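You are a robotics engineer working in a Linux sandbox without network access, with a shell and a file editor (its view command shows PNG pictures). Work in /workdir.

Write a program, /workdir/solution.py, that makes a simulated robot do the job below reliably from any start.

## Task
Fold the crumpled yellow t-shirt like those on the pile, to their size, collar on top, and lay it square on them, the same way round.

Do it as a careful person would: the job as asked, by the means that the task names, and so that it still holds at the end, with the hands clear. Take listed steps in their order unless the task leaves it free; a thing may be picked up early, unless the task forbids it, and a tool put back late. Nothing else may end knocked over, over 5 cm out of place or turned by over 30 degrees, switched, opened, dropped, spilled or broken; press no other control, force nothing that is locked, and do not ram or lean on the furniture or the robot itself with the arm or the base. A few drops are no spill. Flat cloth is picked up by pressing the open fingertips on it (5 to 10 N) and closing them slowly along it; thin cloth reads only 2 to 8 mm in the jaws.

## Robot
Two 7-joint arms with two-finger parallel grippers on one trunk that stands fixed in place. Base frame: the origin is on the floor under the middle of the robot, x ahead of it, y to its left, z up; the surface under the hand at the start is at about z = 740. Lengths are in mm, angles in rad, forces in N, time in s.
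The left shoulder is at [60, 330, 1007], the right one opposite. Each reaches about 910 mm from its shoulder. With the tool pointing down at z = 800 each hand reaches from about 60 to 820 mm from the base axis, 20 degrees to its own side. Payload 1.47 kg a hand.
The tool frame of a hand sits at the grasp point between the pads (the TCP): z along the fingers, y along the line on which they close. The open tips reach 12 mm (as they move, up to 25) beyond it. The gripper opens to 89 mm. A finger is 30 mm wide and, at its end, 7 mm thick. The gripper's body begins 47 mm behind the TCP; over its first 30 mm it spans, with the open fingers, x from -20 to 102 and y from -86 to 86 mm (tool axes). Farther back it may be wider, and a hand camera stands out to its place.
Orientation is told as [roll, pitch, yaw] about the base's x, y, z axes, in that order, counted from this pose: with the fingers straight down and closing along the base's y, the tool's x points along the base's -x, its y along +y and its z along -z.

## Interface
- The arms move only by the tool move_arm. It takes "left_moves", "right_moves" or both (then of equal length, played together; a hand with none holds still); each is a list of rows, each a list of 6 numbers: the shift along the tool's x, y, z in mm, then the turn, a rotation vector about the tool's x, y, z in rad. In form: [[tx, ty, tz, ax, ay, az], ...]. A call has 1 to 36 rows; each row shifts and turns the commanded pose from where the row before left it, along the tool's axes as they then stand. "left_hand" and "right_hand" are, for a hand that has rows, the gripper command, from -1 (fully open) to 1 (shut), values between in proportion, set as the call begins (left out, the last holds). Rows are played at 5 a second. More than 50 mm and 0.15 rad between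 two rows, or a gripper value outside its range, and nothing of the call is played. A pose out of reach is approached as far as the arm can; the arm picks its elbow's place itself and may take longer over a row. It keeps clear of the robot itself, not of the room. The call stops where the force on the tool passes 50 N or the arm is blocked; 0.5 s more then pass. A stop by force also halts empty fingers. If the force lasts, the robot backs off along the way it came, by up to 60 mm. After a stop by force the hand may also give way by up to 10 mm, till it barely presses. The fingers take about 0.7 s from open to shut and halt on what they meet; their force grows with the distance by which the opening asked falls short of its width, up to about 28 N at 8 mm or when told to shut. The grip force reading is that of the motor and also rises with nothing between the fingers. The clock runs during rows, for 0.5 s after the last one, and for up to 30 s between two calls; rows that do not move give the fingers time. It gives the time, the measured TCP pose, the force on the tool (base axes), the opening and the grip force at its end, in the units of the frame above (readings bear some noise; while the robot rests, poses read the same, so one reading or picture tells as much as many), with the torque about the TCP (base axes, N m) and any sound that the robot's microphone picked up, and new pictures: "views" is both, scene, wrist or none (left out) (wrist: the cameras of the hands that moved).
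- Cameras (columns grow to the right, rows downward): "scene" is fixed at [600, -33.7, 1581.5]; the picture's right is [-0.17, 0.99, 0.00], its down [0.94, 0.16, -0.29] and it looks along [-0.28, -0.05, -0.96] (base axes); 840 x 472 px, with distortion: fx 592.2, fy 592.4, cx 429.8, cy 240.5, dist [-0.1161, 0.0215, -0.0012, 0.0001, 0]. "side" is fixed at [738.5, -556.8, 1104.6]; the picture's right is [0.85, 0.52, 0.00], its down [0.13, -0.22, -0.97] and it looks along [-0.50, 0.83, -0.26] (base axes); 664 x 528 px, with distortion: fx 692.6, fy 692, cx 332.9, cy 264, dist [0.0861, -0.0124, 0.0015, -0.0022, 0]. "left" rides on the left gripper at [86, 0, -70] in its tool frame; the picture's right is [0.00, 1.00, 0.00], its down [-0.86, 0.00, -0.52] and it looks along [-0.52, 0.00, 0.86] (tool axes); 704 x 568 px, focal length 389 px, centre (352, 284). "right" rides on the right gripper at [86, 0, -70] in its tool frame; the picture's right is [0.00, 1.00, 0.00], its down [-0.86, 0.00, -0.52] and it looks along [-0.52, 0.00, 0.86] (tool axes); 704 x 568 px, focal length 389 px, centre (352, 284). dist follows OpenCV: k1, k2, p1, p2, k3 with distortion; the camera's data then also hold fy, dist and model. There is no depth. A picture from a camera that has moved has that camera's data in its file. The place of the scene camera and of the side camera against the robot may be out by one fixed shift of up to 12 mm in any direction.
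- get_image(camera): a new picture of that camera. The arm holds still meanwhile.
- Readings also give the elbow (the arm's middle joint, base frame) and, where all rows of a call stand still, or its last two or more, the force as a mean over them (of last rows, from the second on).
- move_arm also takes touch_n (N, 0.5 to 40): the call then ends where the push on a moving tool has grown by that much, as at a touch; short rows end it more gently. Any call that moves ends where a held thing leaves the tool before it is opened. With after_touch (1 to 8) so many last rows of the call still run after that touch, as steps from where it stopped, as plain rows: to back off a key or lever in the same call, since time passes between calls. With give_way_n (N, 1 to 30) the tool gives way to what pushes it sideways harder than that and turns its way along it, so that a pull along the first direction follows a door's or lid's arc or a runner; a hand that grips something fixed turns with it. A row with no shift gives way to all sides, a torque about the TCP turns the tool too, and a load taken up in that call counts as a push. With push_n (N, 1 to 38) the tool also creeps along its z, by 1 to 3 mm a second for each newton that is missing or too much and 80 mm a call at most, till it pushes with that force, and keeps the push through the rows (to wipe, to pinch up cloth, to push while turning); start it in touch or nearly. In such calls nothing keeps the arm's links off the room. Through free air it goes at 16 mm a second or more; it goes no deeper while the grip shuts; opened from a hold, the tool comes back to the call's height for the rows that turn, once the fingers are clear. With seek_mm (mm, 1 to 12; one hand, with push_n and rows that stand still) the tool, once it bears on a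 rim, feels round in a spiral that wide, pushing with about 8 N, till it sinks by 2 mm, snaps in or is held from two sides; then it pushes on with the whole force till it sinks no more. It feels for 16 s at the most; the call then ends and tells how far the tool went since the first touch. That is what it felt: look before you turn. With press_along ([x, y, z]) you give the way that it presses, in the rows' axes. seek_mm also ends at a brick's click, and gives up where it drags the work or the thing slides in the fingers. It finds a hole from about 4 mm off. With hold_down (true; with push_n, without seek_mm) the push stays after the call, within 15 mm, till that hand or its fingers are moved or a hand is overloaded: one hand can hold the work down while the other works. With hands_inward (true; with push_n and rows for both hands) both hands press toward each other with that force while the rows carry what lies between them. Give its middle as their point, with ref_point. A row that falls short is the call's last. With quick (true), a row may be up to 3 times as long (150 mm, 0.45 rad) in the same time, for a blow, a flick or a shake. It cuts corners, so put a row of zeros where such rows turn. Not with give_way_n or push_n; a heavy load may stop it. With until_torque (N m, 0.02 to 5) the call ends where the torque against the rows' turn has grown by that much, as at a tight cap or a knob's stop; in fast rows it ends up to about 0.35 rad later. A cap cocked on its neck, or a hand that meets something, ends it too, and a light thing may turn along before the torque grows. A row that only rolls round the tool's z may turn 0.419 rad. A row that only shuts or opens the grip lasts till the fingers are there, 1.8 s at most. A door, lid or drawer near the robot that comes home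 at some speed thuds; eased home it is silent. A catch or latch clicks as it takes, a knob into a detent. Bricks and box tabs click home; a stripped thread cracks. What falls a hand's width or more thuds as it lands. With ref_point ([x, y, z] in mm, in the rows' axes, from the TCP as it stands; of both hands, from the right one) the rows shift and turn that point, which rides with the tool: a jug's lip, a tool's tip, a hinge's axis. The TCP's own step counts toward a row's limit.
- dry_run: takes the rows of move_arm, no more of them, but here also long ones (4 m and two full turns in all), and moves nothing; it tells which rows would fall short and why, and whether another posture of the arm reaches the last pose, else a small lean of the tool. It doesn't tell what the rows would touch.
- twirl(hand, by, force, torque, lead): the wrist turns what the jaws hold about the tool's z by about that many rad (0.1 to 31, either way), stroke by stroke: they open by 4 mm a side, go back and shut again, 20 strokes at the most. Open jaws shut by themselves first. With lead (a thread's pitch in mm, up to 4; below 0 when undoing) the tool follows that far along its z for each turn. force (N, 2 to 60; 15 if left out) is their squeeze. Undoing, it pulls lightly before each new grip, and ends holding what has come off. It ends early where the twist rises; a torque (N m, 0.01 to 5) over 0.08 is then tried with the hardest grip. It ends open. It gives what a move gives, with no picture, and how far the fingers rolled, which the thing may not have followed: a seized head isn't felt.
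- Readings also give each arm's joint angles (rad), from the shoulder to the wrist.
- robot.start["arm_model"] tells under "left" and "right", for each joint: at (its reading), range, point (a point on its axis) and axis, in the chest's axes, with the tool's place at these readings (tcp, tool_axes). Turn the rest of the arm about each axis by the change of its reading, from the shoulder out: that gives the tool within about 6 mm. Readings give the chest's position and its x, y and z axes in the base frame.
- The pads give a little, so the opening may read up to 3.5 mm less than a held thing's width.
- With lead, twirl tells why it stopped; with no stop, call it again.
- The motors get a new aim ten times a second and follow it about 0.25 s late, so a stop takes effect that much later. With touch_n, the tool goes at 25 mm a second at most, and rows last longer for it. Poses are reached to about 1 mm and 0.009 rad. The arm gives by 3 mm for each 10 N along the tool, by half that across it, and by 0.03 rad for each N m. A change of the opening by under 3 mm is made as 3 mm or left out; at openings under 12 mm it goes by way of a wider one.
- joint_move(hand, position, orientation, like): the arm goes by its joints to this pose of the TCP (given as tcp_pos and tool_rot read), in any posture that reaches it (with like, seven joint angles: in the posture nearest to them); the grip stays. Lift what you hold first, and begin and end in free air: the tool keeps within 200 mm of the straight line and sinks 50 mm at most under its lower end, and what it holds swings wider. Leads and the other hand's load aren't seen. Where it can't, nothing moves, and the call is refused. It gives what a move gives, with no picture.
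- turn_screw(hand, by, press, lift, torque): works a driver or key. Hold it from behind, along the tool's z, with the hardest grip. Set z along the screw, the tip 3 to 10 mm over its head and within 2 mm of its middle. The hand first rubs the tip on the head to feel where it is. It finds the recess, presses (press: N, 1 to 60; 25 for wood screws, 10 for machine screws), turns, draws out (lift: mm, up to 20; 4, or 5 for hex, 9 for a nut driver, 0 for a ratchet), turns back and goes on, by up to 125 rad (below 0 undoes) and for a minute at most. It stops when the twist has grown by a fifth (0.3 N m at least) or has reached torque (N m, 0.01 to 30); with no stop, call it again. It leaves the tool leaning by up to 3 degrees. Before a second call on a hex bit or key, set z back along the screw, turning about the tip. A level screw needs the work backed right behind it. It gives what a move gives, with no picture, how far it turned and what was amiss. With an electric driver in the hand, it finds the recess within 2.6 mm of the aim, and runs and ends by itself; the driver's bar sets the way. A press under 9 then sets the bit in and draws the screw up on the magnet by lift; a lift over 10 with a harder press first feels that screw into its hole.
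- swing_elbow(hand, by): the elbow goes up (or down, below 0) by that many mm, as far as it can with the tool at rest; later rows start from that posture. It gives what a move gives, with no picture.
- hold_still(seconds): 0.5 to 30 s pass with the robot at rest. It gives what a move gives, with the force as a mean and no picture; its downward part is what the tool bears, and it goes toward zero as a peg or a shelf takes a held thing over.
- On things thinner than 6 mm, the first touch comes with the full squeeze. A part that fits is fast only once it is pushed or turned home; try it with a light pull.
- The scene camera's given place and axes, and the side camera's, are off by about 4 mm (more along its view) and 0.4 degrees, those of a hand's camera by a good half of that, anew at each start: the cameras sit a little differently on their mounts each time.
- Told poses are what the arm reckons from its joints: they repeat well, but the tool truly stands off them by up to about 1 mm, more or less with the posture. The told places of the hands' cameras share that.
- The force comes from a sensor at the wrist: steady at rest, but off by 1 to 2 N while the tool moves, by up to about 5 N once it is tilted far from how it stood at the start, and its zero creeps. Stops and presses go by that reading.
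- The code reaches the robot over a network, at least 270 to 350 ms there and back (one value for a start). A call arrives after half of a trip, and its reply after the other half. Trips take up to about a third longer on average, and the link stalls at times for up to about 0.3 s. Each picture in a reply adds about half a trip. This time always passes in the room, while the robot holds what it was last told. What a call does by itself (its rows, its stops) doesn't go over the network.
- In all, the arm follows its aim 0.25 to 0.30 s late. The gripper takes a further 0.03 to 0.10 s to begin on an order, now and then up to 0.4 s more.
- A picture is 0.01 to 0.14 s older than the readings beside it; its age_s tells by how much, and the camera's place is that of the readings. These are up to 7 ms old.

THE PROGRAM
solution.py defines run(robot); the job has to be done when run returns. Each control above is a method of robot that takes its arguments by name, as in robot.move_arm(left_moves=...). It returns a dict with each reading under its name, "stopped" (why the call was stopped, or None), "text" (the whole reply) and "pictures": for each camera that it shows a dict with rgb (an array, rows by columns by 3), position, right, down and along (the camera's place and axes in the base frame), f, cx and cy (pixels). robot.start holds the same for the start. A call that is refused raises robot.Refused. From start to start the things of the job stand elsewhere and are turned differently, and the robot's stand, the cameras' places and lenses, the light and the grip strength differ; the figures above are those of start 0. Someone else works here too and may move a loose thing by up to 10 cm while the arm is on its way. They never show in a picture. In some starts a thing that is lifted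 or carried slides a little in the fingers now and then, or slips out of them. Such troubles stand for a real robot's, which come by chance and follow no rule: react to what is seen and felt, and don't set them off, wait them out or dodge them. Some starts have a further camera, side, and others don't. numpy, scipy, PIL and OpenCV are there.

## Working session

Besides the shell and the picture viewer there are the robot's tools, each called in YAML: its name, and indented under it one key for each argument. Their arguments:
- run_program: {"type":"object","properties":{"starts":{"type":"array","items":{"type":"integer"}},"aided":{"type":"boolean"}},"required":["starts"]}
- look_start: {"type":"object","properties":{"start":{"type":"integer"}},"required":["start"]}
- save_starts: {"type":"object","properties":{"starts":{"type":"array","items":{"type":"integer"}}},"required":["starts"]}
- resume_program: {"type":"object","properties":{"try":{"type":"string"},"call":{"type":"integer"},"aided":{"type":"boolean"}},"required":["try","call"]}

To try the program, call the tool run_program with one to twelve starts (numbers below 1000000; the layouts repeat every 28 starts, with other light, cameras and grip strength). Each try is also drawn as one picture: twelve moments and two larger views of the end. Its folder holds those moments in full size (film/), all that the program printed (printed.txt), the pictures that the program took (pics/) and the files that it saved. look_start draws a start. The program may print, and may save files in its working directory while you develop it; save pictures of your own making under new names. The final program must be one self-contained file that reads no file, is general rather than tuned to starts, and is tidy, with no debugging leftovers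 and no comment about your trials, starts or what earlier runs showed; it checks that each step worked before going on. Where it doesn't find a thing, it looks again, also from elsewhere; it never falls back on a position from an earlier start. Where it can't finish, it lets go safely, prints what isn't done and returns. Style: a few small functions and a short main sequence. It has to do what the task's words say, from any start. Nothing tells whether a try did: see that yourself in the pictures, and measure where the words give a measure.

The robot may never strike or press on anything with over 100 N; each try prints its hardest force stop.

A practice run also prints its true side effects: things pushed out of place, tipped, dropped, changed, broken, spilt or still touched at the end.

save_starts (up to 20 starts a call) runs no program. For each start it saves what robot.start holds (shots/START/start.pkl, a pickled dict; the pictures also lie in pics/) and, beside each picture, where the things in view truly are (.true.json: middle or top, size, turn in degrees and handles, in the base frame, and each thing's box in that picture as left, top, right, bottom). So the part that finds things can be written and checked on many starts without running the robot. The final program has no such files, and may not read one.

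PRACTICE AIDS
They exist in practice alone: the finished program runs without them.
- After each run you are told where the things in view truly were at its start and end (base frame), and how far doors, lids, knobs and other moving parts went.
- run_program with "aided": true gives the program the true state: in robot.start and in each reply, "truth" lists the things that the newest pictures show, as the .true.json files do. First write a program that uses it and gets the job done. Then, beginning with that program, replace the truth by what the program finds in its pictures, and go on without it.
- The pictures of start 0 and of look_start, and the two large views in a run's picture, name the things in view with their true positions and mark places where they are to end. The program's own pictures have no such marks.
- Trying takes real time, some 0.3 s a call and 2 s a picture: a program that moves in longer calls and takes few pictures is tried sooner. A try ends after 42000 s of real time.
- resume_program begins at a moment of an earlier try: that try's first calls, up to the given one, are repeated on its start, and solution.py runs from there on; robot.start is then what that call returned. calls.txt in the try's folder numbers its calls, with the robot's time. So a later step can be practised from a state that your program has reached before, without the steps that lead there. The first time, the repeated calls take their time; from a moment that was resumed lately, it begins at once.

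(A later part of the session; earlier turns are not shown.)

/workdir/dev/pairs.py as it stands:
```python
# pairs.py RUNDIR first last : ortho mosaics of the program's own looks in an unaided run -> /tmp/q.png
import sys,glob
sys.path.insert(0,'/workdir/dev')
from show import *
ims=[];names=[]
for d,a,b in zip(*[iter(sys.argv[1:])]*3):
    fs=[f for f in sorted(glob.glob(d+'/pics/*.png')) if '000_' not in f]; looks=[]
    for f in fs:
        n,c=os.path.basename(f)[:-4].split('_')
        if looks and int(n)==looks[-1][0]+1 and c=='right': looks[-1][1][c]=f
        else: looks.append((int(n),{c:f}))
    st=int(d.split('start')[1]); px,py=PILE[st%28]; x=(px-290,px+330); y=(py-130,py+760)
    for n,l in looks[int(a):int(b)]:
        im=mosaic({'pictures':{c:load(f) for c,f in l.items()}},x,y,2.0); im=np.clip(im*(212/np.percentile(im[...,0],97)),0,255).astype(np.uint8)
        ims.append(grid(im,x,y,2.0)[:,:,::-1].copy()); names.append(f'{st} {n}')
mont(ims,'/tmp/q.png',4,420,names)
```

run_program:
  starts: [233534,965717,156574,201638,523443,606803,225679,559632,92223,660246,736068,203820]
  aided: false

```text
start 233534: the program ran to its end; ended at 315 s after 123 calls; force stops 0; side effects: none; picture: runs/044_start233534/film.png
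truly, at the start (base frame, mm): yellow t-shirt middle [471.0, 208.0, 766.0], its own corners (two of the hem, then the upper outer ends) [[423.0, 174.0, 746.0], [438.0, 225.0, 742.0], [488.0, 178.0, 741.0], [438.0, 350.0, 747.0]], the middle of its top edge [502.0, 255.0, 742.0], 21% lying open; folded teal t-shirt middle [491.0, -238.0, 771.0], turned -89.0 degrees; folded grey t-shirt middle [489.0, -246.0, 750.0], turned -91.0 degrees
truly, at the end (base frame, mm): yellow t-shirt middle [486.0, -232.0, 795.0], its own corners (two of the hem, then the upper outer ends) [[576.0, -217.0, 784.0], [586.0, -274.0, 788.0], [533.0, -208.0, 808.0], [546.0, -211.0, 806.0]], the middle of its top edge [611.0, -236.0, 782.0], 27% lying open
The shirt lies folded on the pile.

start 965717: the program ran to its end; ended at 356 s after 145 calls; force stops 0; side effects: none; picture: runs/044_start965717/film.png
truly, at the start (base frame, mm): yellow t-shirt middle [473.0, -4.0, 766.0], its own corners (two of the hem, then the upper outer ends) [[413.0, -3.0, 746.0], [456.0, 29.0, 742.0], [469.0, -39.0, 741.0], [530.0, 130.0, 747.0]], the middle of its top edge [525.0, 15.0, 742.0], 20% lying open; folded teal t-shirt middle [491.0, -438.0, 771.0], turned -89.0 degrees
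truly, at the end (base frame, mm): yellow t-shirt middle [492.0, -435.0, 794.0], its own corners (two of the hem, then the upper outer ends) [[592.0, -376.0, 786.0], [584.0, -481.0, 790.0], [537.0, -450.0, 789.0], [546.0, -415.0, 787.0]], the middle of its top edge [622.0, -433.0, 780.0], 28% lying open
The shirt lies folded on the pile.

start 156574: the program ran to its end; ended at 361 s after 147 calls; force stops 0; side effects: none; picture: runs/044_start156574/film.png
truly, at the start (base frame, mm): yellow t-shirt middle [594.0, -13.0, 766.0], its own corners (two of the hem, then the upper outer ends) [[535.0, -14.0, 746.0], [577.0, 19.0, 742.0], [591.0, -48.0, 741.0], [647.0, 123.0, 747.0]], the middle of its top edge [646.0, 8.0, 742.0], 20% lying open; folded teal t-shirt middle [591.0, -438.0, 771.0], turned -89.0 degrees; folded grey t-shirt middle [589.0, -446.0, 750.0], turned -91.0 degrees
truly, at the end (base frame, mm): yellow t-shirt middle [600.0, -425.0, 794.0], its own corners (two of the hem, then the upper outer ends) [[682.0, -353.0, 787.0], [680.0, -465.0, 785.0], [642.0, -440.0, 789.0], [660.0, -383.0, 792.0]], the middle of its top edge [729.0, -424.0, 774.0], 30% lying open; folded teal t-shirt middle [602.0, -428.0, 771.0], turned -86.0 degrees
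The shirt lies folded on the pile.

start 201638: the program ran to its end; ended at 368 s after 154 calls; force stops 0; side effects: none; picture: runs/044_start201638/film.png
truly, at the start (base frame, mm): yellow t-shirt middle [554.0, -242.0, 766.0], its own corners (two of the hem, then the upper outer ends) [[500.0, -267.0, 746.0], [524.0, -219.0, 742.0], [566.0, -275.0, 741.0], [545.0, -96.0, 747.0]], the middle of its top edge [592.0, -201.0, 742.0], 20% lying open; folded teal t-shirt middle [491.0, -638.0, 771.0], turned -89.0 degrees
truly, at the end (base frame, mm): yellow t-shirt middle [500.0, -644.0, 794.0], its own corners (two of the hem, then the upper outer ends) [[603.0, -595.0, 784.0], [619.0, -680.0, 787.0], [530.0, -634.0, 787.0], [556.0, -601.0, 800.0]], the middle of its top edge [619.0, -653.0, 788.0], 27% lying open; folded teal t-shirt middle [507.0, -649.0, 771.0], turned -88.0 degrees
The shirt lies folded on the pile.

start 523443: the program ran to its end; ended at 354 s after 148 calls; force stops 0; side effects: none; picture: runs/044_start523443/film.png
truly, at the start (base frame, mm): yellow t-shirt middle [583.0, -15.0, 766.0], its own corners (two of the hem, then the upper outer ends) [[525.0, -28.0, 746.0], [559.0, 13.0, 742.0], [588.0, -49.0, 741.0], [606.0, 130.0, 747.0]], the middle of its top edge [629.0, 17.0, 742.0], 20% lying open; folded teal t-shirt middle [491.0, -438.0, 771.0], turned -89.0 degrees; folded grey t-shirt middle [489.0, -446.0, 750.0], turned -91.0 degrees
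truly, at the end (base frame, mm): yellow t-shirt middle [496.0, -424.0, 795.0], its own corners (two of the hem, then the upper outer ends) [[599.0, -409.0, 784.0], [592.0, -482.0, 785.0], [544.0, -432.0, 792.0], [565.0, -424.0, 798.0]], the middle of its top edge [612.0, -414.0, 783.0], 26% lying open
The shirt lies folded on the pile.

start 606803: the program ran to its end; ended at 342 s after 148 calls; force stops 0; side effects: none; picture: runs/044_start606803/film.png
truly, at the start (base frame, mm): yellow t-shirt middle [520.0, -46.0, 766.0], its own corners (two of the hem, then the upper outer ends) [[473.0, -83.0, 746.0], [486.0, -31.0, 742.0], [538.0, -76.0, 741.0], [480.0, 94.0, 747.0]], the middle of its top edge [548.0, 1.0, 742.0], 20% lying open; folded teal t-shirt middle [491.0, -438.0, 771.0], turned -89.0 degrees
truly, at the end (base frame, mm): yellow t-shirt middle [498.0, -429.0, 794.0], its own corners (two of the hem, then the upper outer ends) [[606.0, -378.0, 784.0], [604.0, -458.0, 789.0], [531.0, -414.0, 796.0], [545.0, -418.0, 788.0]], the middle of its top edge [622.0, -427.0, 778.0], 26% lying open
The shirt lies folded on the pile.

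start 225679: the program ran to its end; ended at 370 s after 153 calls; force stops 0; side effects: none; picture: runs/044_start225679/film.png
truly, at the start (base frame, mm): yellow t-shirt middle [645.0, 217.0, 766.0], its own corners (two of the hem, then the upper outer ends) [[591.0, 192.0, 746.0], [616.0, 240.0, 742.0], [656.0, 184.0, 741.0], [638.0, 363.0, 747.0]], the middle of its top edge [684.0, 257.0, 742.0], 21% lying open
truly, at the end (base frame, mm): yellow t-shirt middle [633.0, -282.0, 793.0], its own corners (two of the hem, then the upper outer ends) [[712.0, -173.0, 742.0], [705.0, -349.0, 784.0], [690.0, -337.0, 793.0], [665.0, -255.0, 794.0]], the middle of its top edge [767.0, -292.0, 769.0], 29% lying open; folded teal t-shirt middle [638.0, -291.0, 771.0], turned -91.0 degrees
The shirt lies folded on the pile.

start 559632: the program ran to its end; ended at 325 s after 130 calls; force stops 0; side effects: none; picture: runs/044_start559632/film.png
truly, at the start (base frame, mm): yellow t-shirt middle [508.0, 65.0, 766.0], its own corners (two of the hem, then the upper outer ends) [[448.0, 66.0, 746.0], [492.0, 98.0, 742.0], [503.0, 30.0, 741.0], [566.0, 199.0, 747.0]], the middle of its top edge [560.0, 83.0, 742.0], 20% lying open; folded teal t-shirt middle [441.0, -388.0, 771.0], turned -89.0 degrees; folded grey t-shirt middle [439.0, -396.0, 750.0], turned -91.0 degrees
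truly, at the end (base frame, mm): yellow t-shirt middle [437.0, -392.0, 793.0], its own corners (two of the hem, then the upper outer ends) [[563.0, -341.0, 785.0], [550.0, -428.0, 791.0], [475.0, -353.0, 794.0], [466.0, -392.0, 786.0]], the middle of its top edge [555.0, -403.0, 786.0], 27% lying open
The shirt lies folded on the pile.

start 92223: the program ran to its end; ended at 344 s after 144 calls; force stops 0; side effects: none; picture: runs/044_start92223/film.png
truly, at the start (base frame, mm): yellow t-shirt middle [462.0, -10.0, 766.0], its own corners (two of the hem, then the upper outer ends) [[418.0, -50.0, 746.0], [427.0, 3.0, 742.0], [483.0, -38.0, 741.0], [412.0, 127.0, 747.0]], the middle of its top edge [487.0, 40.0, 742.0], 21% lying open; folded teal t-shirt middle [491.0, -438.0, 771.0], turned -89.0 degrees; folded grey t-shirt middle [489.0, -446.0, 750.0], turned -91.0 degrees
truly, at the end (base frame, mm): yellow t-shirt middle [498.0, -430.0, 794.0], its own corners (two of the hem, then the upper outer ends) [[608.0, -392.0, 787.0], [602.0, -470.0, 789.0], [528.0, -434.0, 786.0], [564.0, -384.0, 800.0]], the middle of its top edge [609.0, -440.0, 783.0], 25% lying open
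The shirt lies folded on the pile.

start 660246: the program ran to its end; ended at 302 s after 125 calls; force stops 0; side effects: none; picture: runs/044_start660246/film.png
truly, at the start (base frame, mm): yellow t-shirt middle [533.0, 54.0, 766.0], its own corners (two of the hem, then the upper outer ends) [[479.0, 29.0, 746.0], [504.0, 77.0, 742.0], [544.0, 21.0, 741.0], [526.0, 200.0, 747.0]], the middle of its top edge [572.0, 94.0, 742.0], 21% lying open; folded teal t-shirt middle [541.0, -338.0, 771.0], turned -89.0 degrees
truly, at the end (base frame, mm): yellow t-shirt middle [529.0, -336.0, 795.0], its own corners (two of the hem, then the upper outer ends) [[633.0, -297.0, 788.0], [617.0, -375.0, 791.0], [578.0, -379.0, 797.0], [572.0, -314.0, 793.0]], the middle of its top edge [654.0, -343.0, 783.0], 27% lying open
The shirt lies folded on the pile.

start 736068: the program ran to its end; ended at 353 s after 149 calls; force stops 0; side effects: none; picture: runs/044_start736068/film.png
truly, at the start (base frame, mm): yellow t-shirt middle [522.0, -3.0, 766.0], its own corners (two of the hem, then the upper outer ends) [[470.0, -31.0, 746.0], [492.0, 18.0, 742.0], [535.0, -35.0, 741.0], [507.0, 143.0, 747.0]], the middle of its top edge [559.0, 40.0, 742.0], 20% lying open; folded teal t-shirt middle [541.0, -488.0, 771.0], turned -89.0 degrees; folded grey t-shirt middle [539.0, -496.0, 750.0], turned -91.0 degrees
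truly, at the end (base frame, mm): yellow t-shirt middle [547.0, -480.0, 794.0], its own corners (two of the hem, then the upper outer ends) [[636.0, -439.0, 784.0], [639.0, -526.0, 784.0], [597.0, -487.0, 795.0], [580.0, -444.0, 799.0]], the middle of its top edge [674.0, -481.0, 783.0], 28% lying open; folded teal t-shirt middle [555.0, -486.0, 771.0], turned -86.0 degrees
The shirt lies folded on the pile.

start 203820: the program ran to its end; ended at 344 s after 141 calls; force stops 0; side effects: none; picture: runs/044_start203820/film.png
truly, at the start (base frame, mm): yellow t-shirt middle [483.0, -25.0, 766.0], its own corners (two of the hem, then the upper outer ends) [[427.0, -44.0, 746.0], [456.0, 0.0, 742.0], [491.0, -59.0, 741.0], [492.0, 120.0, 747.0]], the middle of its top edge [526.0, 10.0, 742.0], 20% lying open; folded teal t-shirt middle [491.0, -438.0, 771.0], turned -89.0 degrees; folded grey t-shirt middle [489.0, -446.0, 750.0], turned -91.0 degrees
truly, at the end (base frame, mm): yellow t-shirt middle [495.0, -439.0, 794.0], its own corners (two of the hem, then the upper outer ends) [[602.0, -393.0, 787.0], [606.0, -508.0, 785.0], [543.0, -408.0, 802.0], [540.0, -428.0, 788.0]], the middle of its top edge [612.0, -436.0, 783.0], 27% lying open
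The shirt lies folded on the pile.
```

```bash
cd /workdir; python3 dev/judge.py 044 156574:602,-428,-86 201638:507,-649,-88 225679:638,-291,-91 736068:555,-486,-86; python3 dev/pairs.py runs/044_start225679 3 20
```

```text
156574 L26 edges(near,right,far,left) [ 3 10  2  6] size 229 x 248 fill 0.90 ang -0.9 stick [ 4 12  5  5]
201638 L10 edges(near,right,far,left) [ 0 -5 -3  5] size 215 x 239 fill 0.91 ang 1.1 stick [3 3 7 9]
203820 L8 edges(near,right,far,left) [-9  4 10  0] size 219 x 242 fill 0.89 ang 2.4 stick [ 3  7 11  5]
225679 L27 edges(near,right,far,left) [ 3 -9  5 14] size 218 x 249 fill 0.93 ang 2.1 stick [4 3 8 7]
233534 L14 edges(near,right,far,left) [-3 -2  4 -4] size 207 x 243 fill 0.93 ang -1.0 stick [3 7 6 2]
523443 L11 edges(near,right,far,left) [-11 -20   9  17] size 209 x 240 fill 0.92 ang 2.4 stick [4 2 8 7]
559632 L24 edges(near,right,far,left) [ 2  8  6 -9] size 212 x 248 fill 0.92 ang -3.0 stick [ 3  6 11  3]
606803 L15 edges(near,right,far,left) [-17 -14  14   7] size 208 x 241 fill 0.91 ang 1.4 stick [3 6 7 4]
660246 L6 edges(near,right,far,left) [ 7 -6 -4  0] size 207 x 245 fill 0.92 ang -1.0 stick [5 4 7 3]
736068 L4 edges(near,right,far,left) [3 0 1 6] size 221 x 248 fill 0.90 ang 0.1 stick [3 9 6 5]
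92223 L19 edges(near,right,far,left) [ -9 -12   8   5] size 208 x 242 fill 0.92 ang 1.0 stick [3 5 7 3]
965717 L25 edges(near,right,far,left) [-5  4 12  0] size 217 x 251 fill 0.89 ang -1.0 stick [4 9 8 5]
```

View /tmp/f.png

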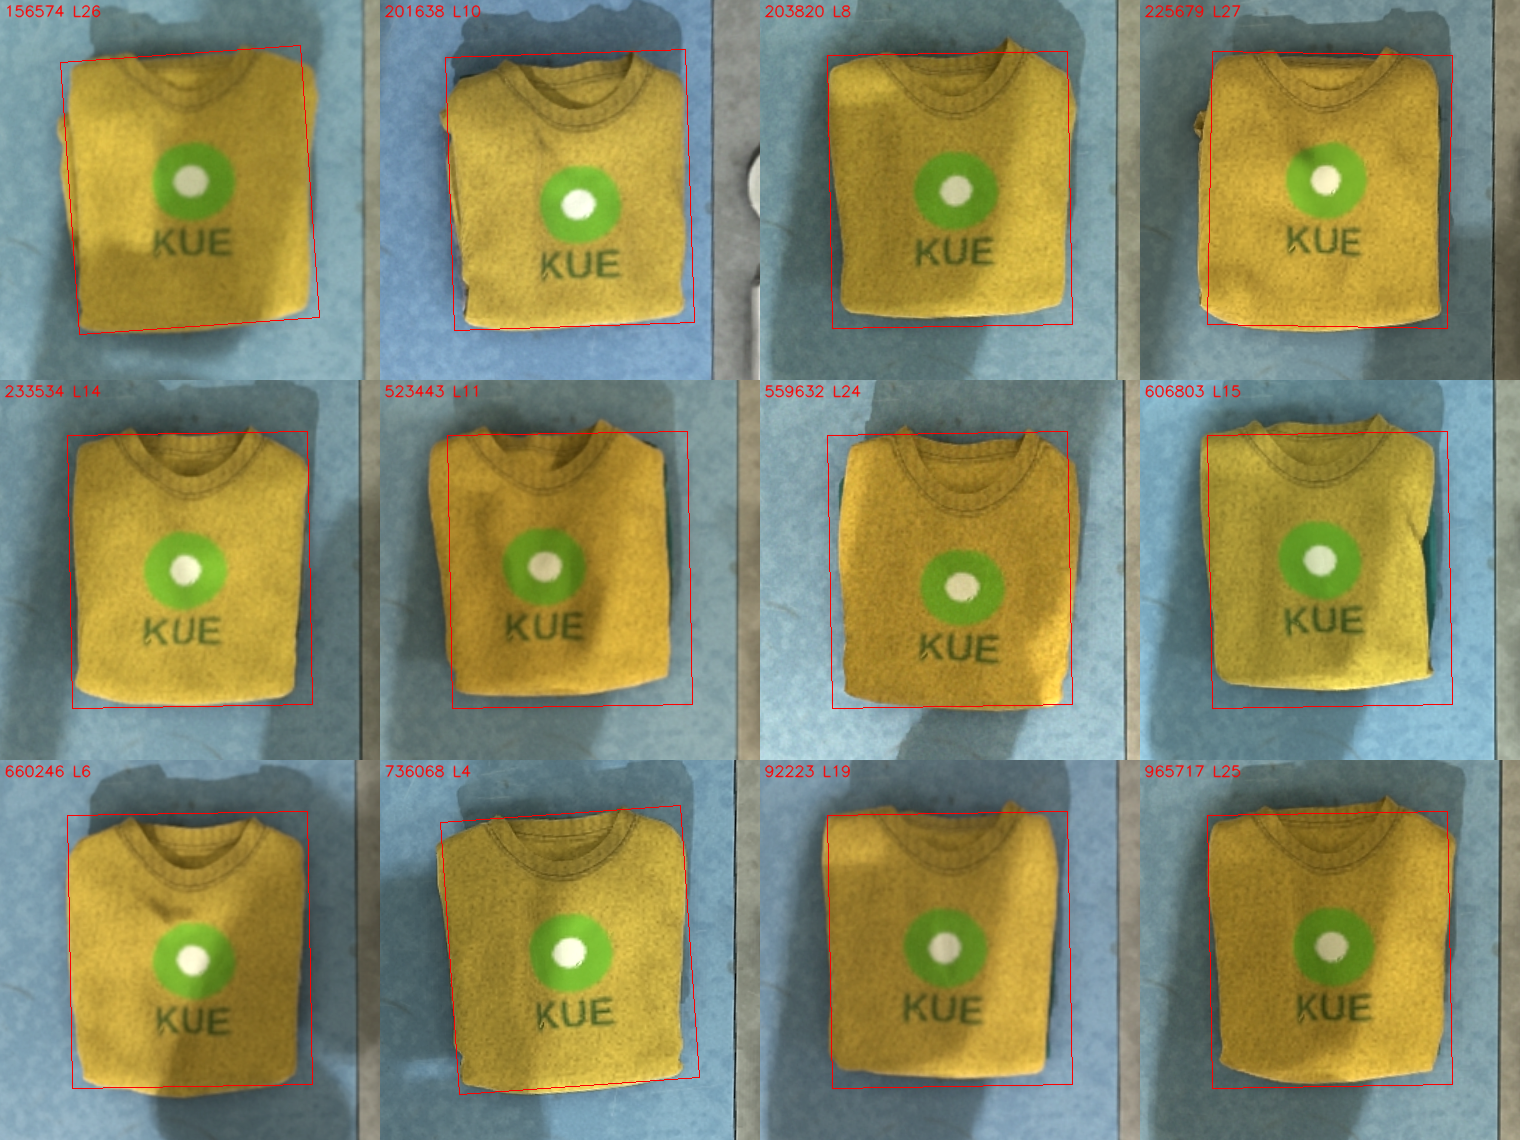

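View /workdir/runs/044_start225679/film.png

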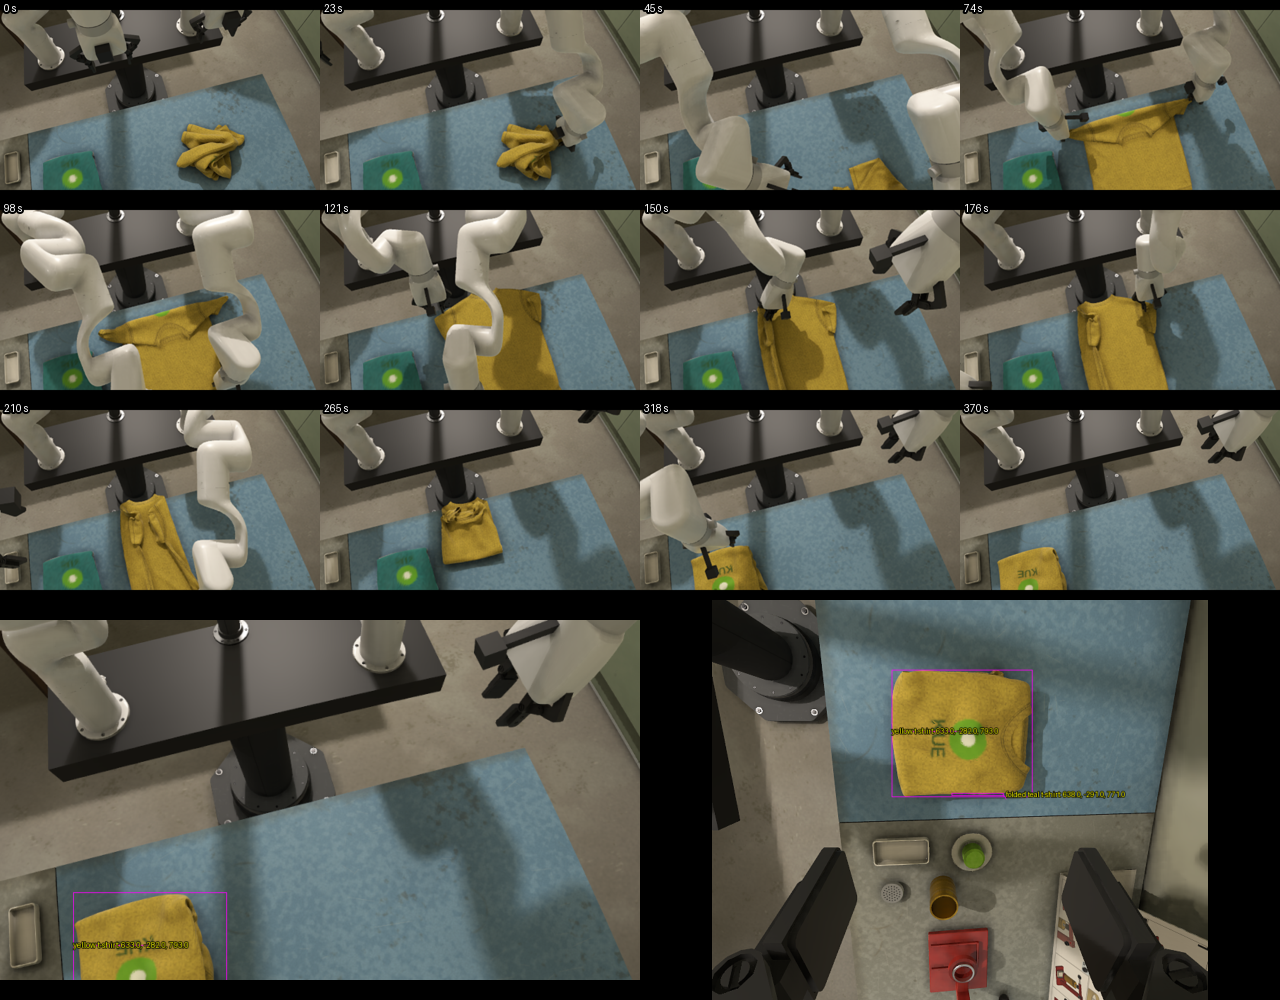

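View /tmp/q.png

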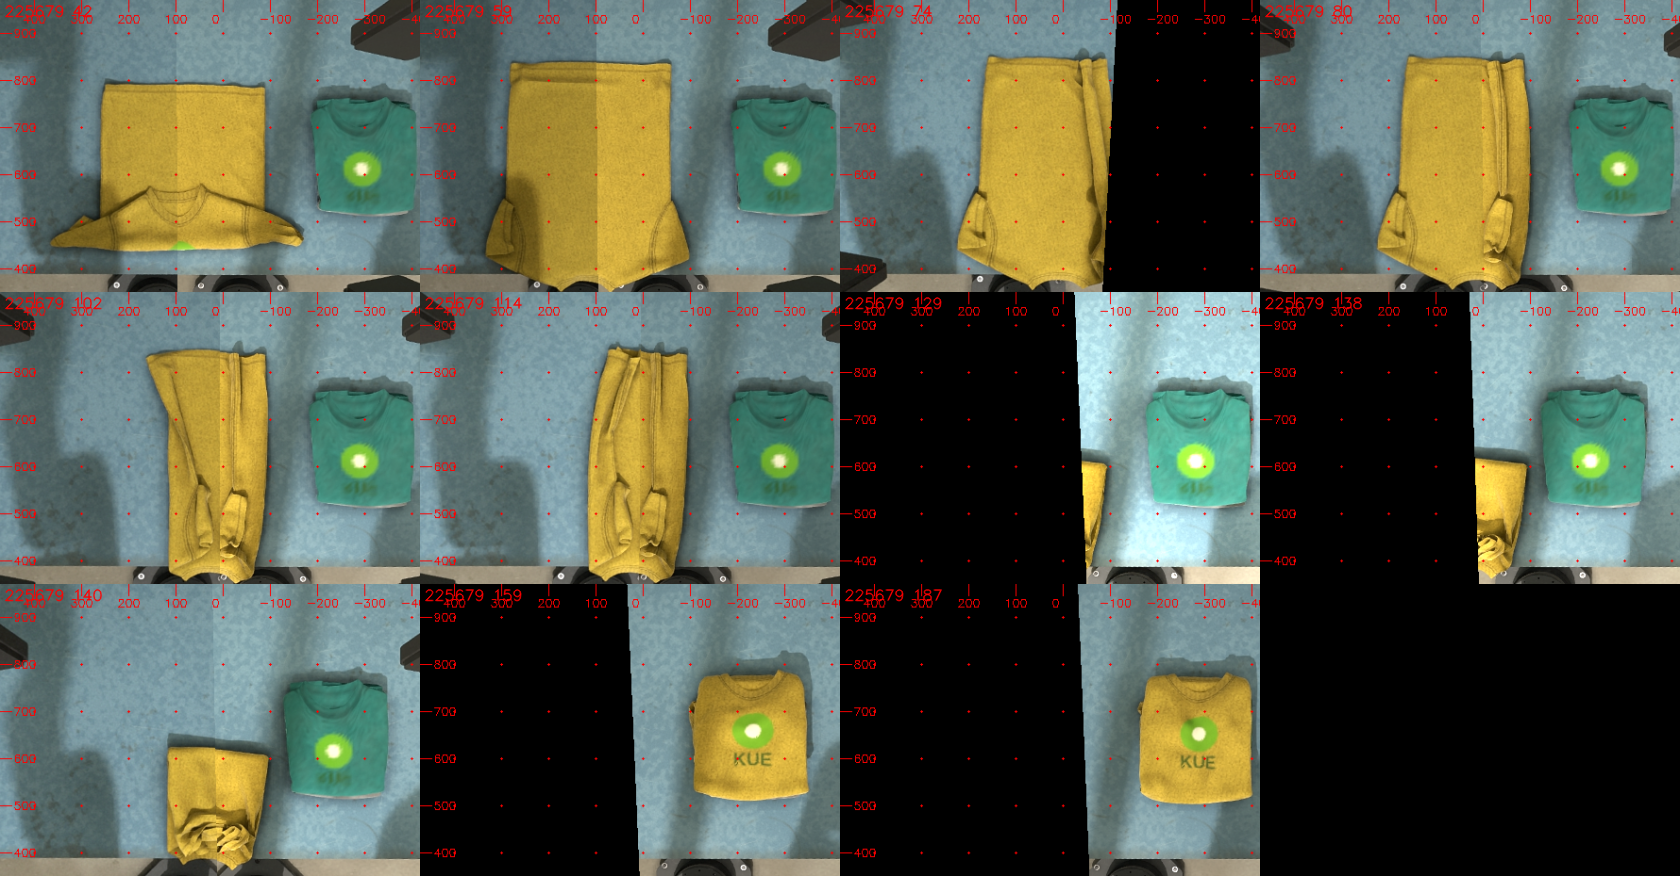

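```bash
cd /workdir; cat dev/flare.py; cat > dev/flare2.py <<'E'
import sys,glob,re,numpy as np
def truth(l): return np.array(eval(l[l.index('[['):l.index(']]')+2]),float)
rows=[]
for d in sorted(sum([glob.glob(f'/workdir/runs/{r}_*') for r in sys.argv[1:]],[])):
    L=open(d+'/log.txt').read().split('\n'); st=int(d.split('start')[1].split('_')[0])
    ks=[i for i,l in enumerate(L) if l.startswith('spine')]
    if not ks: continue
    k=ks[-1]; k0=max([i for i,l in enumerate(L[:k]) if l.startswith('tops')] or [0])
    calls=[]
    for i in range(k,len(L)):
        if L[i].startswith('[') and L[i].split()[1].startswith('stack'):
            h={a:np.r_[eval(p),eval(q)] for a,p,q in re.findall(r'\| ([lr]) (\[[^]]*\]) (\[[^]]*\])',L[i])}
            calls.append((L[i].split()[1],h,truth([l for l in L[i:] if 'truth' in l][0])))
    pin=[c for c in calls if c[0]=='stack.pinch'][-1]; S=[c for c in calls if c[0]=='stack' and len(c[1])==2]
    if len(S)<3: continue
    def off(c):
        l,r=c[1]['l'][:2],c[1]['r'][:2]; u=(l-r)/np.linalg.norm(l-r); o=(c[2][:2,:2]-(l+r)/2)@u; return o.max(),o.min()
    seq=[pin,S[0],S[1],S[-1]]
    rows.append((st,st%28,any('fold_corner' in l for l in L[k0:k]),np.linalg.norm(pin[1]['l'][:2]-pin[1]['r'][:2]),*[off(c)[0] for c in seq],*[off(c)[1] for c in seq],S[-1][2][:2,2].min(),*(100*pin[1]['l'][3:]),*(100*S[0][1]['l'][4:]),*(100*S[1][1]['l'][4:]),*(100*S[-1][1]['l'][4:])))
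rows.sort(key=lambda r:r[7])
print(' start  L  1h  wid | left: pin up over end | right | zmin | pin h,l,r | up l,r | over l,r | end l,r')
for r in rows: print('%6d'%r[0],*['%4.0f'%v for v in r[1:]])
E
python3 dev/flare2.py 033 034 036 041
```

```text
import sys,glob,re,numpy as np
print('try   first | A,B across: strip | packet | lifted | station1 | laid || left open, roll, spine edges, hem edges')
for d in sorted(sum([glob.glob(f'/workdir/runs/{r}_*') for r in sys.argv[1:]],[])):
    L=open(d+'/log.txt').read().split('\n')
    for k in [i for i,l in enumerate(L) if l.startswith('spine')]:
        idx=[i for i in range(k,min(k+60,len(L))) if re.match(r'\[\d+\] stack(.carry)? t=',L[i])][:3]; pin=[i for i in range(k,min(k+40,len(L))) if re.match(r'\[\d+\] stack.pinch t=',L[i])][-1:]
        if len(idx)<3: continue
        out=[]
        try:
          for i in pin+idx:
            P=np.array([eval(q) for q in re.findall(r'\| [lr] (\[[^]]*\])',L[i])]); tr=next(l for l in L[i:] if 'truth' in l)
            C=np.array(eval(re.search(r'\[\[.*\]\]',tr).group(0))); N=np.array(eval(re.search(r'neck (\[.*?\])',tr).group(1)))
            out.append('%4d %4d %4d'%tuple(np.r_[C[:2,1],N[1]]-P[:,1].mean()))
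        except Exception as e: continue
        E=[eval(l[6:]) for l in L[:k+1] if l.startswith('edges')][-2]
        o=re.findall(r' o([\d.]+)',L[idx[1]]); att=re.search(r'\| l \[[^]]*\] (\[[^]]*\])',L[idx[1]]).group(1)
        on=next((l for l in L[k:] if l.startswith('onpile')),'')
        print(d[-12:].replace('start',''),' | '.join(out),'||',o,'%.2f'%eval(att)[2],int(E[0][3]),int(E[1][3]),int(E[0][-1]),int(E[1][-1]),on[7:].replace('.0',''))
 start  L  1h  wid | left: pin up over end | right | zmin | pin h,l,r | up l,r | over l,r | end l,r
   448    0    0  135  -12    4    2   18  -65  -64  -56  -62  788 -165   43    0   43    0  101   47   64   70
   384   20    0  140   12   21   16   19  -37  -39  -21  -20  789 -162   42    0   42    0  104   47   64   70
   490   14    0  137    6   22   13   19  -25  -79  -83  -74  788 -158   42   -0   42    0   75   14   63   70
   490   14    0  142   10   26   18   20   -5  -35  -30  -40  786 -160   42    0   42    0   75   14   62   70
731199    7    1  147    2   24   22   20   -9  -43  -45  -52  788 -157   41    0   41    0   63    0   64   70
   451    3    0  141   -8   13   16   20  -99  -93  -91  -96  785 -167   42    0   42    0  103   44   65   70
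   492   16    0  138    4   15   15   24    1  -31  -29  -34  789 -164   42    0   42    0   94   48   64   70
   478    2    0  142   29   22   14   26    4  -30  -35  -36  788 -160   42   -0   42    0  103   74   65   70
   528   24    0  140    6   20   13   26   -6  -20  -22  -26  789 -162   42    1   42    0   96   28   65   70
295355   11    0  140   -3   21   15   28  -35  -30  -29  -37  785 -165   42    0   42    0  102   51   63   70
   471   23    0  137   -9   18   16   29  -38  -46  -51  -52  783 -166   42    1   42    0   95   83   65   70
147512    8    0  145   11   20   24   30   -8  -36  -36  -42  788 -164   42    0   42    0  100   42   64   70
   454    6    0  145    9   28   17   32    2  -12  -15  -20  790 -160   42    0   42    0  106   69   65   70
   524   20    0  142   14   27   18   32   13  -18  -20  -26  789 -161   42   -1   42    0  103   46   64   70
   461   13    0  140   -4   24   22   33  -42  -47  -48  -50  793 -168   43    1   43    0   97   76   66   70
   530   26    0  146   13   36   22   35    9  -24  -29  -28  793 -163   42    0   42    0   95   82   65   70
   530   26    0  141   22   34   23   36    4  -40  -41  -53  785 -168   42    1   42    0   90   90   65   70
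   529   25    0  154   -3   25   27   36  -47  -75  -77  -78  791 -162   42   -0   42    0   97   35   65   70
   507    3    0  144   35   38   30   36    2  -38  -40  -52  787 -162   42   -1   42    0  101   41   63   70
   514   10    0  141   12   27   32   37  -18  -18  -18  -29  788 -156   42    0   42    0  102   42   64   70
603558   18    0  148   23   40   30   38  -17  -45  -49  -57  785 -153   42    1   42    0  102   39   64   70
   485    9    0  146   13   36   30   40  -34  -56  -58  -58  787 -161   43    0   43    0  108   37   65   70
   511    7    1  149   25   53   39   40   -5  -19  -24  -26  786 -158   42    0   42    0   64    0   65   70
   452    4    0  141   19   27   24   40  -18  -32  -33  -39  790 -165   42    0   42    0   93   33   65   70
   527   23    0  152   11   28   29   41   -2  -29  -27  -37  784 -163   42    0   42    0   94   76   63   70
844258    2    0  146   21   36   34   41   -3  -32  -37  -44  794 -166   42    0   42    0  103   77   65   70
   481    5    0  148   -1   28   31   42  -25  -53  -54  -60  786 -162   42   -0   42    0   95   33   65   70
   519   15    0  145   16   32   27   42    0  -25  -27  -41  785 -167   42   -0   42    0  102   44   65   70
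   498   22    0  140   -3   43   35   42  -46  -59  -60  -63  785 -161   42   -1   42    0   68    4   65   70
   507    3    0  143   18   43   35   42  -40  -48  -48  -60  786 -158   42   -1   42    0  101   43   63   70
   522   18    0  149   17   32   32   44    4  -29  -32  -40  789 -153   41    0   41    0  105   46   63   70
   477    1    0  150    3   43   34   44  -13  -34  -38  -40  784 -161   42    0   42    0   95   35   64   70
512115   23    0  143    9   42   33   45  -26  -50  -56  -72  788 -161   42   -0   42    0   93   91   65   70
576282   14    0  144   -0   43   40   46  -17  -36  -35  -44  787 -162   42    1   42    0   73   11   64   70
   484    8    0  145   22   41   33   48  -21  -36  -35  -54  787 -162   43    0   43    0  101   42   65   70
   521   17    0  142   14   53   34   48  -16  -16  -14  -18  786 -158   42    0   42    0   99   32   64   70
   497   21    1  149   15   55   40   50   -9  -26  -34  -39  787 -159   42    0   42    0   64    0   63   70
   494   18    0  153    9   61   38   51   -3  -36  -39  -45  788 -155   42   -0   42    0   95   29   63   70
   531   27    1  167   37   67   50   52  -27  -66  -67  -76  790 -156   42    0   42    0   87   83   63   70
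   475   27    1  157   27   58   44   55  -17  -41  -44  -49  792 -158   42   -0   42    0   89   89   65   70
   459   11    0  146    4   31   42   62  -21  -27  -32  -34  789 -165   42    1   42    0  103   43   66   70
   486   10    0  152   38   68   55   70  -30  -46  -48  -52  785 -155   42   -1   42    0  100   40   63   70
   488   12    0  145   53   76   48   70    7  -32  -36  -31  785 -156   43   -1   43    0   80   15   65   70
   455    7    1  149   47   93   86   84  -28  -50  -56  -73  787 -156   42    0   42    0   64    0   64   70
   531   27    1  164   48   89   81   98  -42  -61  -64  -69  786 -160   42   -0   42    0   87   84   64   70
```

```bash
cd /workdir; cat > dev/flare3.py <<'E'
import sys,glob,re,numpy as np
def truth(l): return np.array(eval(l[l.index('[['):l.index(']]')+2]),float)
rows=[]
for d in sorted(sum([glob.glob(f'/workdir/runs/{r}_*') for r in sys.argv[1:]],[])):
    L=open(d+'/log.txt').read().split('\n'); st=int(d.split('start')[1].split('_')[0])
    ks=[i for i,l in enumerate(L) if l.startswith('spine')]
    if not ks: continue
    k=ks[-1]; k0=max([i for i,l in enumerate(L[:k]) if l.startswith('tops')] or [0])
    calls=[]
    for i in range(k0,len(L)):
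        if L[i].startswith('[') and L[i].split()[1].startswith(('stack','fold_half')):
            h={a:np.r_[eval(p),eval(q)] for a,p,q in re.findall(r'\| ([lr]) (\[[^]]*\]) (\[[^]]*\])',L[i])}
            calls.append((L[i].split()[1],h,truth([l for l in L[i:] if 'truth' in l][0])))
    get=lambda n:[c for c in calls if c[0]==n and len(c[1])==2]
    if len(get('stack'))<3: continue
    def off(c):
        l,r=c[1]['l'][:2],c[1]['r'][:2]; u=(l-r)/np.linalg.norm(l-r); o=(c[2][:2,:2]-(l+r)/2)@u; return o.max()
    hp=get('fold_half.pinch')
    seq=[hp[0],hp[-1],get('fold_half')[-1],get('fold_half.release')[-1],get('stack.pinch')[0],get('stack.pinch')[-1],get('stack')[0],get('stack')[-1]]
    R=[eval(l[6:]) for l in L[k0:k] if l.startswith('reach')]
    rows.append((off(seq[-1]),'%6d L%-2d %d'%(st,st%28,len(R)-2),' '.join('%3.0f'%off(c) for c in seq),'| w %3.0f'%np.linalg.norm(hp[0][1]['l'][:2]-hp[0][1]['r'][:2]),hp[0][1]['l'][3:5].tolist(),R[0][1::2],R[0][-1],R[-1][1::2],R[-1][-1]))
rows.sort()
print('left corner: strip pinched folded released | before pinched up end')
for r in rows: print(*r[1:])
E
python3 dev/flare3.py 033 034 036 041
```

```text
left corner: strip pinched folded released | before pinched up end
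   448 L0  0  27  -2  -8 -17 -16 -12   4  18 | w 117 [-1.62, 0.55] [114, 107, 100, 89] 82 [109, 106, 105, 97] 94
   384 L20 0  20  10  -6  -2   6  12  21  19 | w 115 [-1.61, 0.55] [108, 102, 92, 81] 72 [115, 109, 108, 100] 97
   490 L14 0  12   7   8  -0   3   6  22  19 | w 122 [-1.58, 0.55] [109, 105, 100, 91] 85 [106, 102, 102, 96] 96
   490 L14 0  17  18  -4  -3   3  10  26  20 | w 114 [-1.6, 0.55] [109, 104, 97, 89] 86 [108, 105, 104, 92] 91
731199 L7  1   7   6   4  -1   1   2  24  20 | w 117 [-1.61, 0.55] [113, 105, 99, 90] 82 [105, 107, 109, 103] 97
   451 L3  0  19  16   0  -5 -11  -8  13  20 | w 123 [-1.63, 0.55] [111, 105, 97, 88] 76 [107, 104, 102, 99] 95
   492 L16 0  -2  -2  -3   3   4   4  15  24 | w 110 [-1.63, 0.55] [117, 111, 105, 91] 82 [102, 101, 99, 94] 91
   478 L2  0  21  10  26  18  30  29  22  26 | w 115 [-1.62, 0.55] [115, 106, 97, 85] 76 [99, 102, 103, 97] 97
   528 L24 0  36  18   6   5   6   6  20  26 | w 117 [-1.61, 0.55] [114, 108, 102, 91] 84 [104, 104, 102, 97] 95
295355 L11 0  13   1  -0  -5  -6  -3  21  28 | w 115 [-1.62, 0.55] [115, 105, 98, 86] 76 [110, 108, 107, 101] 98
   471 L23 0   5   7  -9 -17 -11  -9  18  29 | w 109 [-1.44, 0.75] [104, 98, 94, 85] 74 [111, 108, 107, 102] 95
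147512 L8  0  10  10  15   8  10  11  20  30 | w 121 [-1.62, 0.55] [113, 110, 106, 98] 89 [115, 111, 109, 103] 98
   454 L6  0  16  20  18   6   8   9  28  32 | w 110 [-1.6, 0.55] [96, 97, 94, 87] 80 [114, 109, 106, 95] 90
   524 L20 0  22  10   7   7  14  14  27  32 | w 117 [-1.61, 0.55] [115, 107, 99, 87] 78 [110, 108, 106, 100] 97
   461 L13 0   2  -1  -3  -4  -7  -4  24  33 | w 123 [-1.45, 0.73] [117, 109, 104, 97] 90 [107, 104, 105, 97] 95
   530 L26 0  19  10   1   7  13  13  36  35 | w 115 [-1.43, 0.6] [115, 111, 103, 89] 79 [113, 107, 105, 97] 94
   530 L26 0  38  32  21  15  22  22  34  36 | w 105 [-1.38, 0.77] [117, 105, 98, 89] 79 [128, 109, 101, 89] 86
   529 L25 0  21  11  17   1  -1  -3  25  36 | w 120 [-1.59, 0.55] [113, 111, 103, 90] 80 [111, 107, 110, 102] 96
   507 L3  0  30  35  29  25  31  35  38  36 | w 125 [-1.61, 0.55] [119, 111, 108, 101] 93 [102, 102, 102, 98] 94
   514 L10 0  10  -0  -8   1  10  12  27  37 | w 125 [-1.54, 0.55] [123, 113, 109, 98] 90 [85, 92, 94, 94] 91
603558 L18 0  27  12  11   7  15  23  40  38 | w 129 [-1.52, 0.55] [125, 117, 113, 103] 97 [100, 99, 99, 96] 92
   485 L9  0  26  30  16  10  17  13  36  40 | w 124 [-1.6, 0.55] [112, 110, 105, 97] 90 [106, 107, 106, 101] 95
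   511 L7  1  38  36  16  14  20  25  53  40 | w 119 [-1.6, 0.55] [113, 108, 101, 90] 83 [108, 111, 114, 102] 96
   452 L4  0  28  27  21  23  20  19  27  40 | w 115 [-1.62, 0.55] [111, 107, 103, 93] 86 [108, 103, 100, 96] 91
   527 L23 0  23  13  -7  -6   4  11  28  41 | w 121 [-1.44, 0.72] [113, 105, 99, 90] 82 [114, 108, 109, 99] 99
844258 L2  0  31  19  18  21  27  21  36  41 | w 121 [-1.65, 0.55] [119, 109, 103, 93] 84 [108, 105, 103, 96] 94
   481 L5  0  18   2   3  -2  -1  -1  28  42 | w 119 [-1.6, 0.55] [113, 109, 104, 93] 86 [107, 105, 105, 98] 94
   519 L15 0  18  13  11  14  14  16  32  42 | w 114 [-1.64, 0.55] [119, 112, 104, 94] 86 [102, 101, 101, 93] 87
   498 L22 0   4   2  -2  -8  -5  -3  43  42 | w 110 [-1.6, 0.55] [112, 108, 102, 91] 81 [109, 106, 104, 97] 95
   507 L3  0  27  25  31  11  14  18  43  42 | w 124 [-1.56, 0.55] [103, 102, 98, 91] 88 [112, 108, 106, 103] 96
   522 L18 0   8  15  12  11  12  17  32  44 | w 117 [-1.52, 0.55] [117, 109, 105, 97] 91 [108, 109, 106, 100] 93
   477 L1  0  26  19  28   4   3   3  43  44 | w 121 [-1.6, 0.55] [117, 110, 104, 92] 87 [107, 105, 104, 98] 93
512115 L23 0  29  27   0   5   4   9  42  45 | w 117 [-1.41, 0.56] [115, 110, 103, 92] 83 [106, 105, 104, 99] 89
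576282 L14 0   8  -6  -6  -7  -4  -0  43  46 | w 106 [-1.63, 0.55] [115, 107, 99, 85] 77 [100, 103, 102, 96] 92
   484 L8  0  27  24  21  16  18  22  41  48 | w 120 [-1.61, 0.55] [113, 109, 102, 90] 80 [110, 109, 111, 105] 99
   521 L17 0  26   8   8   1   9  14  53  48 | w 118 [-1.58, 0.55] [117, 110, 101, 88] 80 [104, 105, 109, 102] 101
   497 L21 1  48  33   3   1   6  15  55  50 | w 123 [-1.62, 0.55] [112, 109, 106, 98] 89 [104, 107, 106, 95] 89
   494 L18 0  22  10  -8  -2   1   9  61  51 | w 120 [-1.52, 0.55] [116, 108, 104, 94] 86 [101, 104, 103, 99] 93
   531 L27 1  18  14  11  22  34  37  67  52 | w 137 [-1.19, 0.83] [117, 108, 101, 93] 84 [111, 117, 120, 114] 107
   475 L27 1  29  21  17  18  30  27  58  55 | w 129 [-1.23, 0.79] [119, 114, 107, 95] 87 [105, 109, 109, 102] 94
   459 L11 0  19  15  10  -0   9   4  31  62 | w 123 [-1.66, 0.55] [122, 112, 107, 96] 88 [100, 100, 103, 97] 92
   486 L10 0  31  29  29  22  26  38  68  70 | w 134 [-1.52, 0.55] [114, 112, 113, 109] 104 [101, 104, 100, 95] 88
   488 L12 0  28  25  34  30  49  53  76  70 | w 122 [-1.6, 0.55] [110, 107, 101, 89] 81 [109, 107, 108, 101] 95
   455 L7  2  43  40  38  39  46  47  93  84 | w 136 [-1.54, 0.55] [117, 114, 106, 97] 90 [96, 93, 115, 121] 118
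   531 L27 1  32  36  25  32  40  48  89  98 | w 141 [-1.21, 0.82] [113, 107, 101, 87] 78 [115, 118, 122, 116] 115
```

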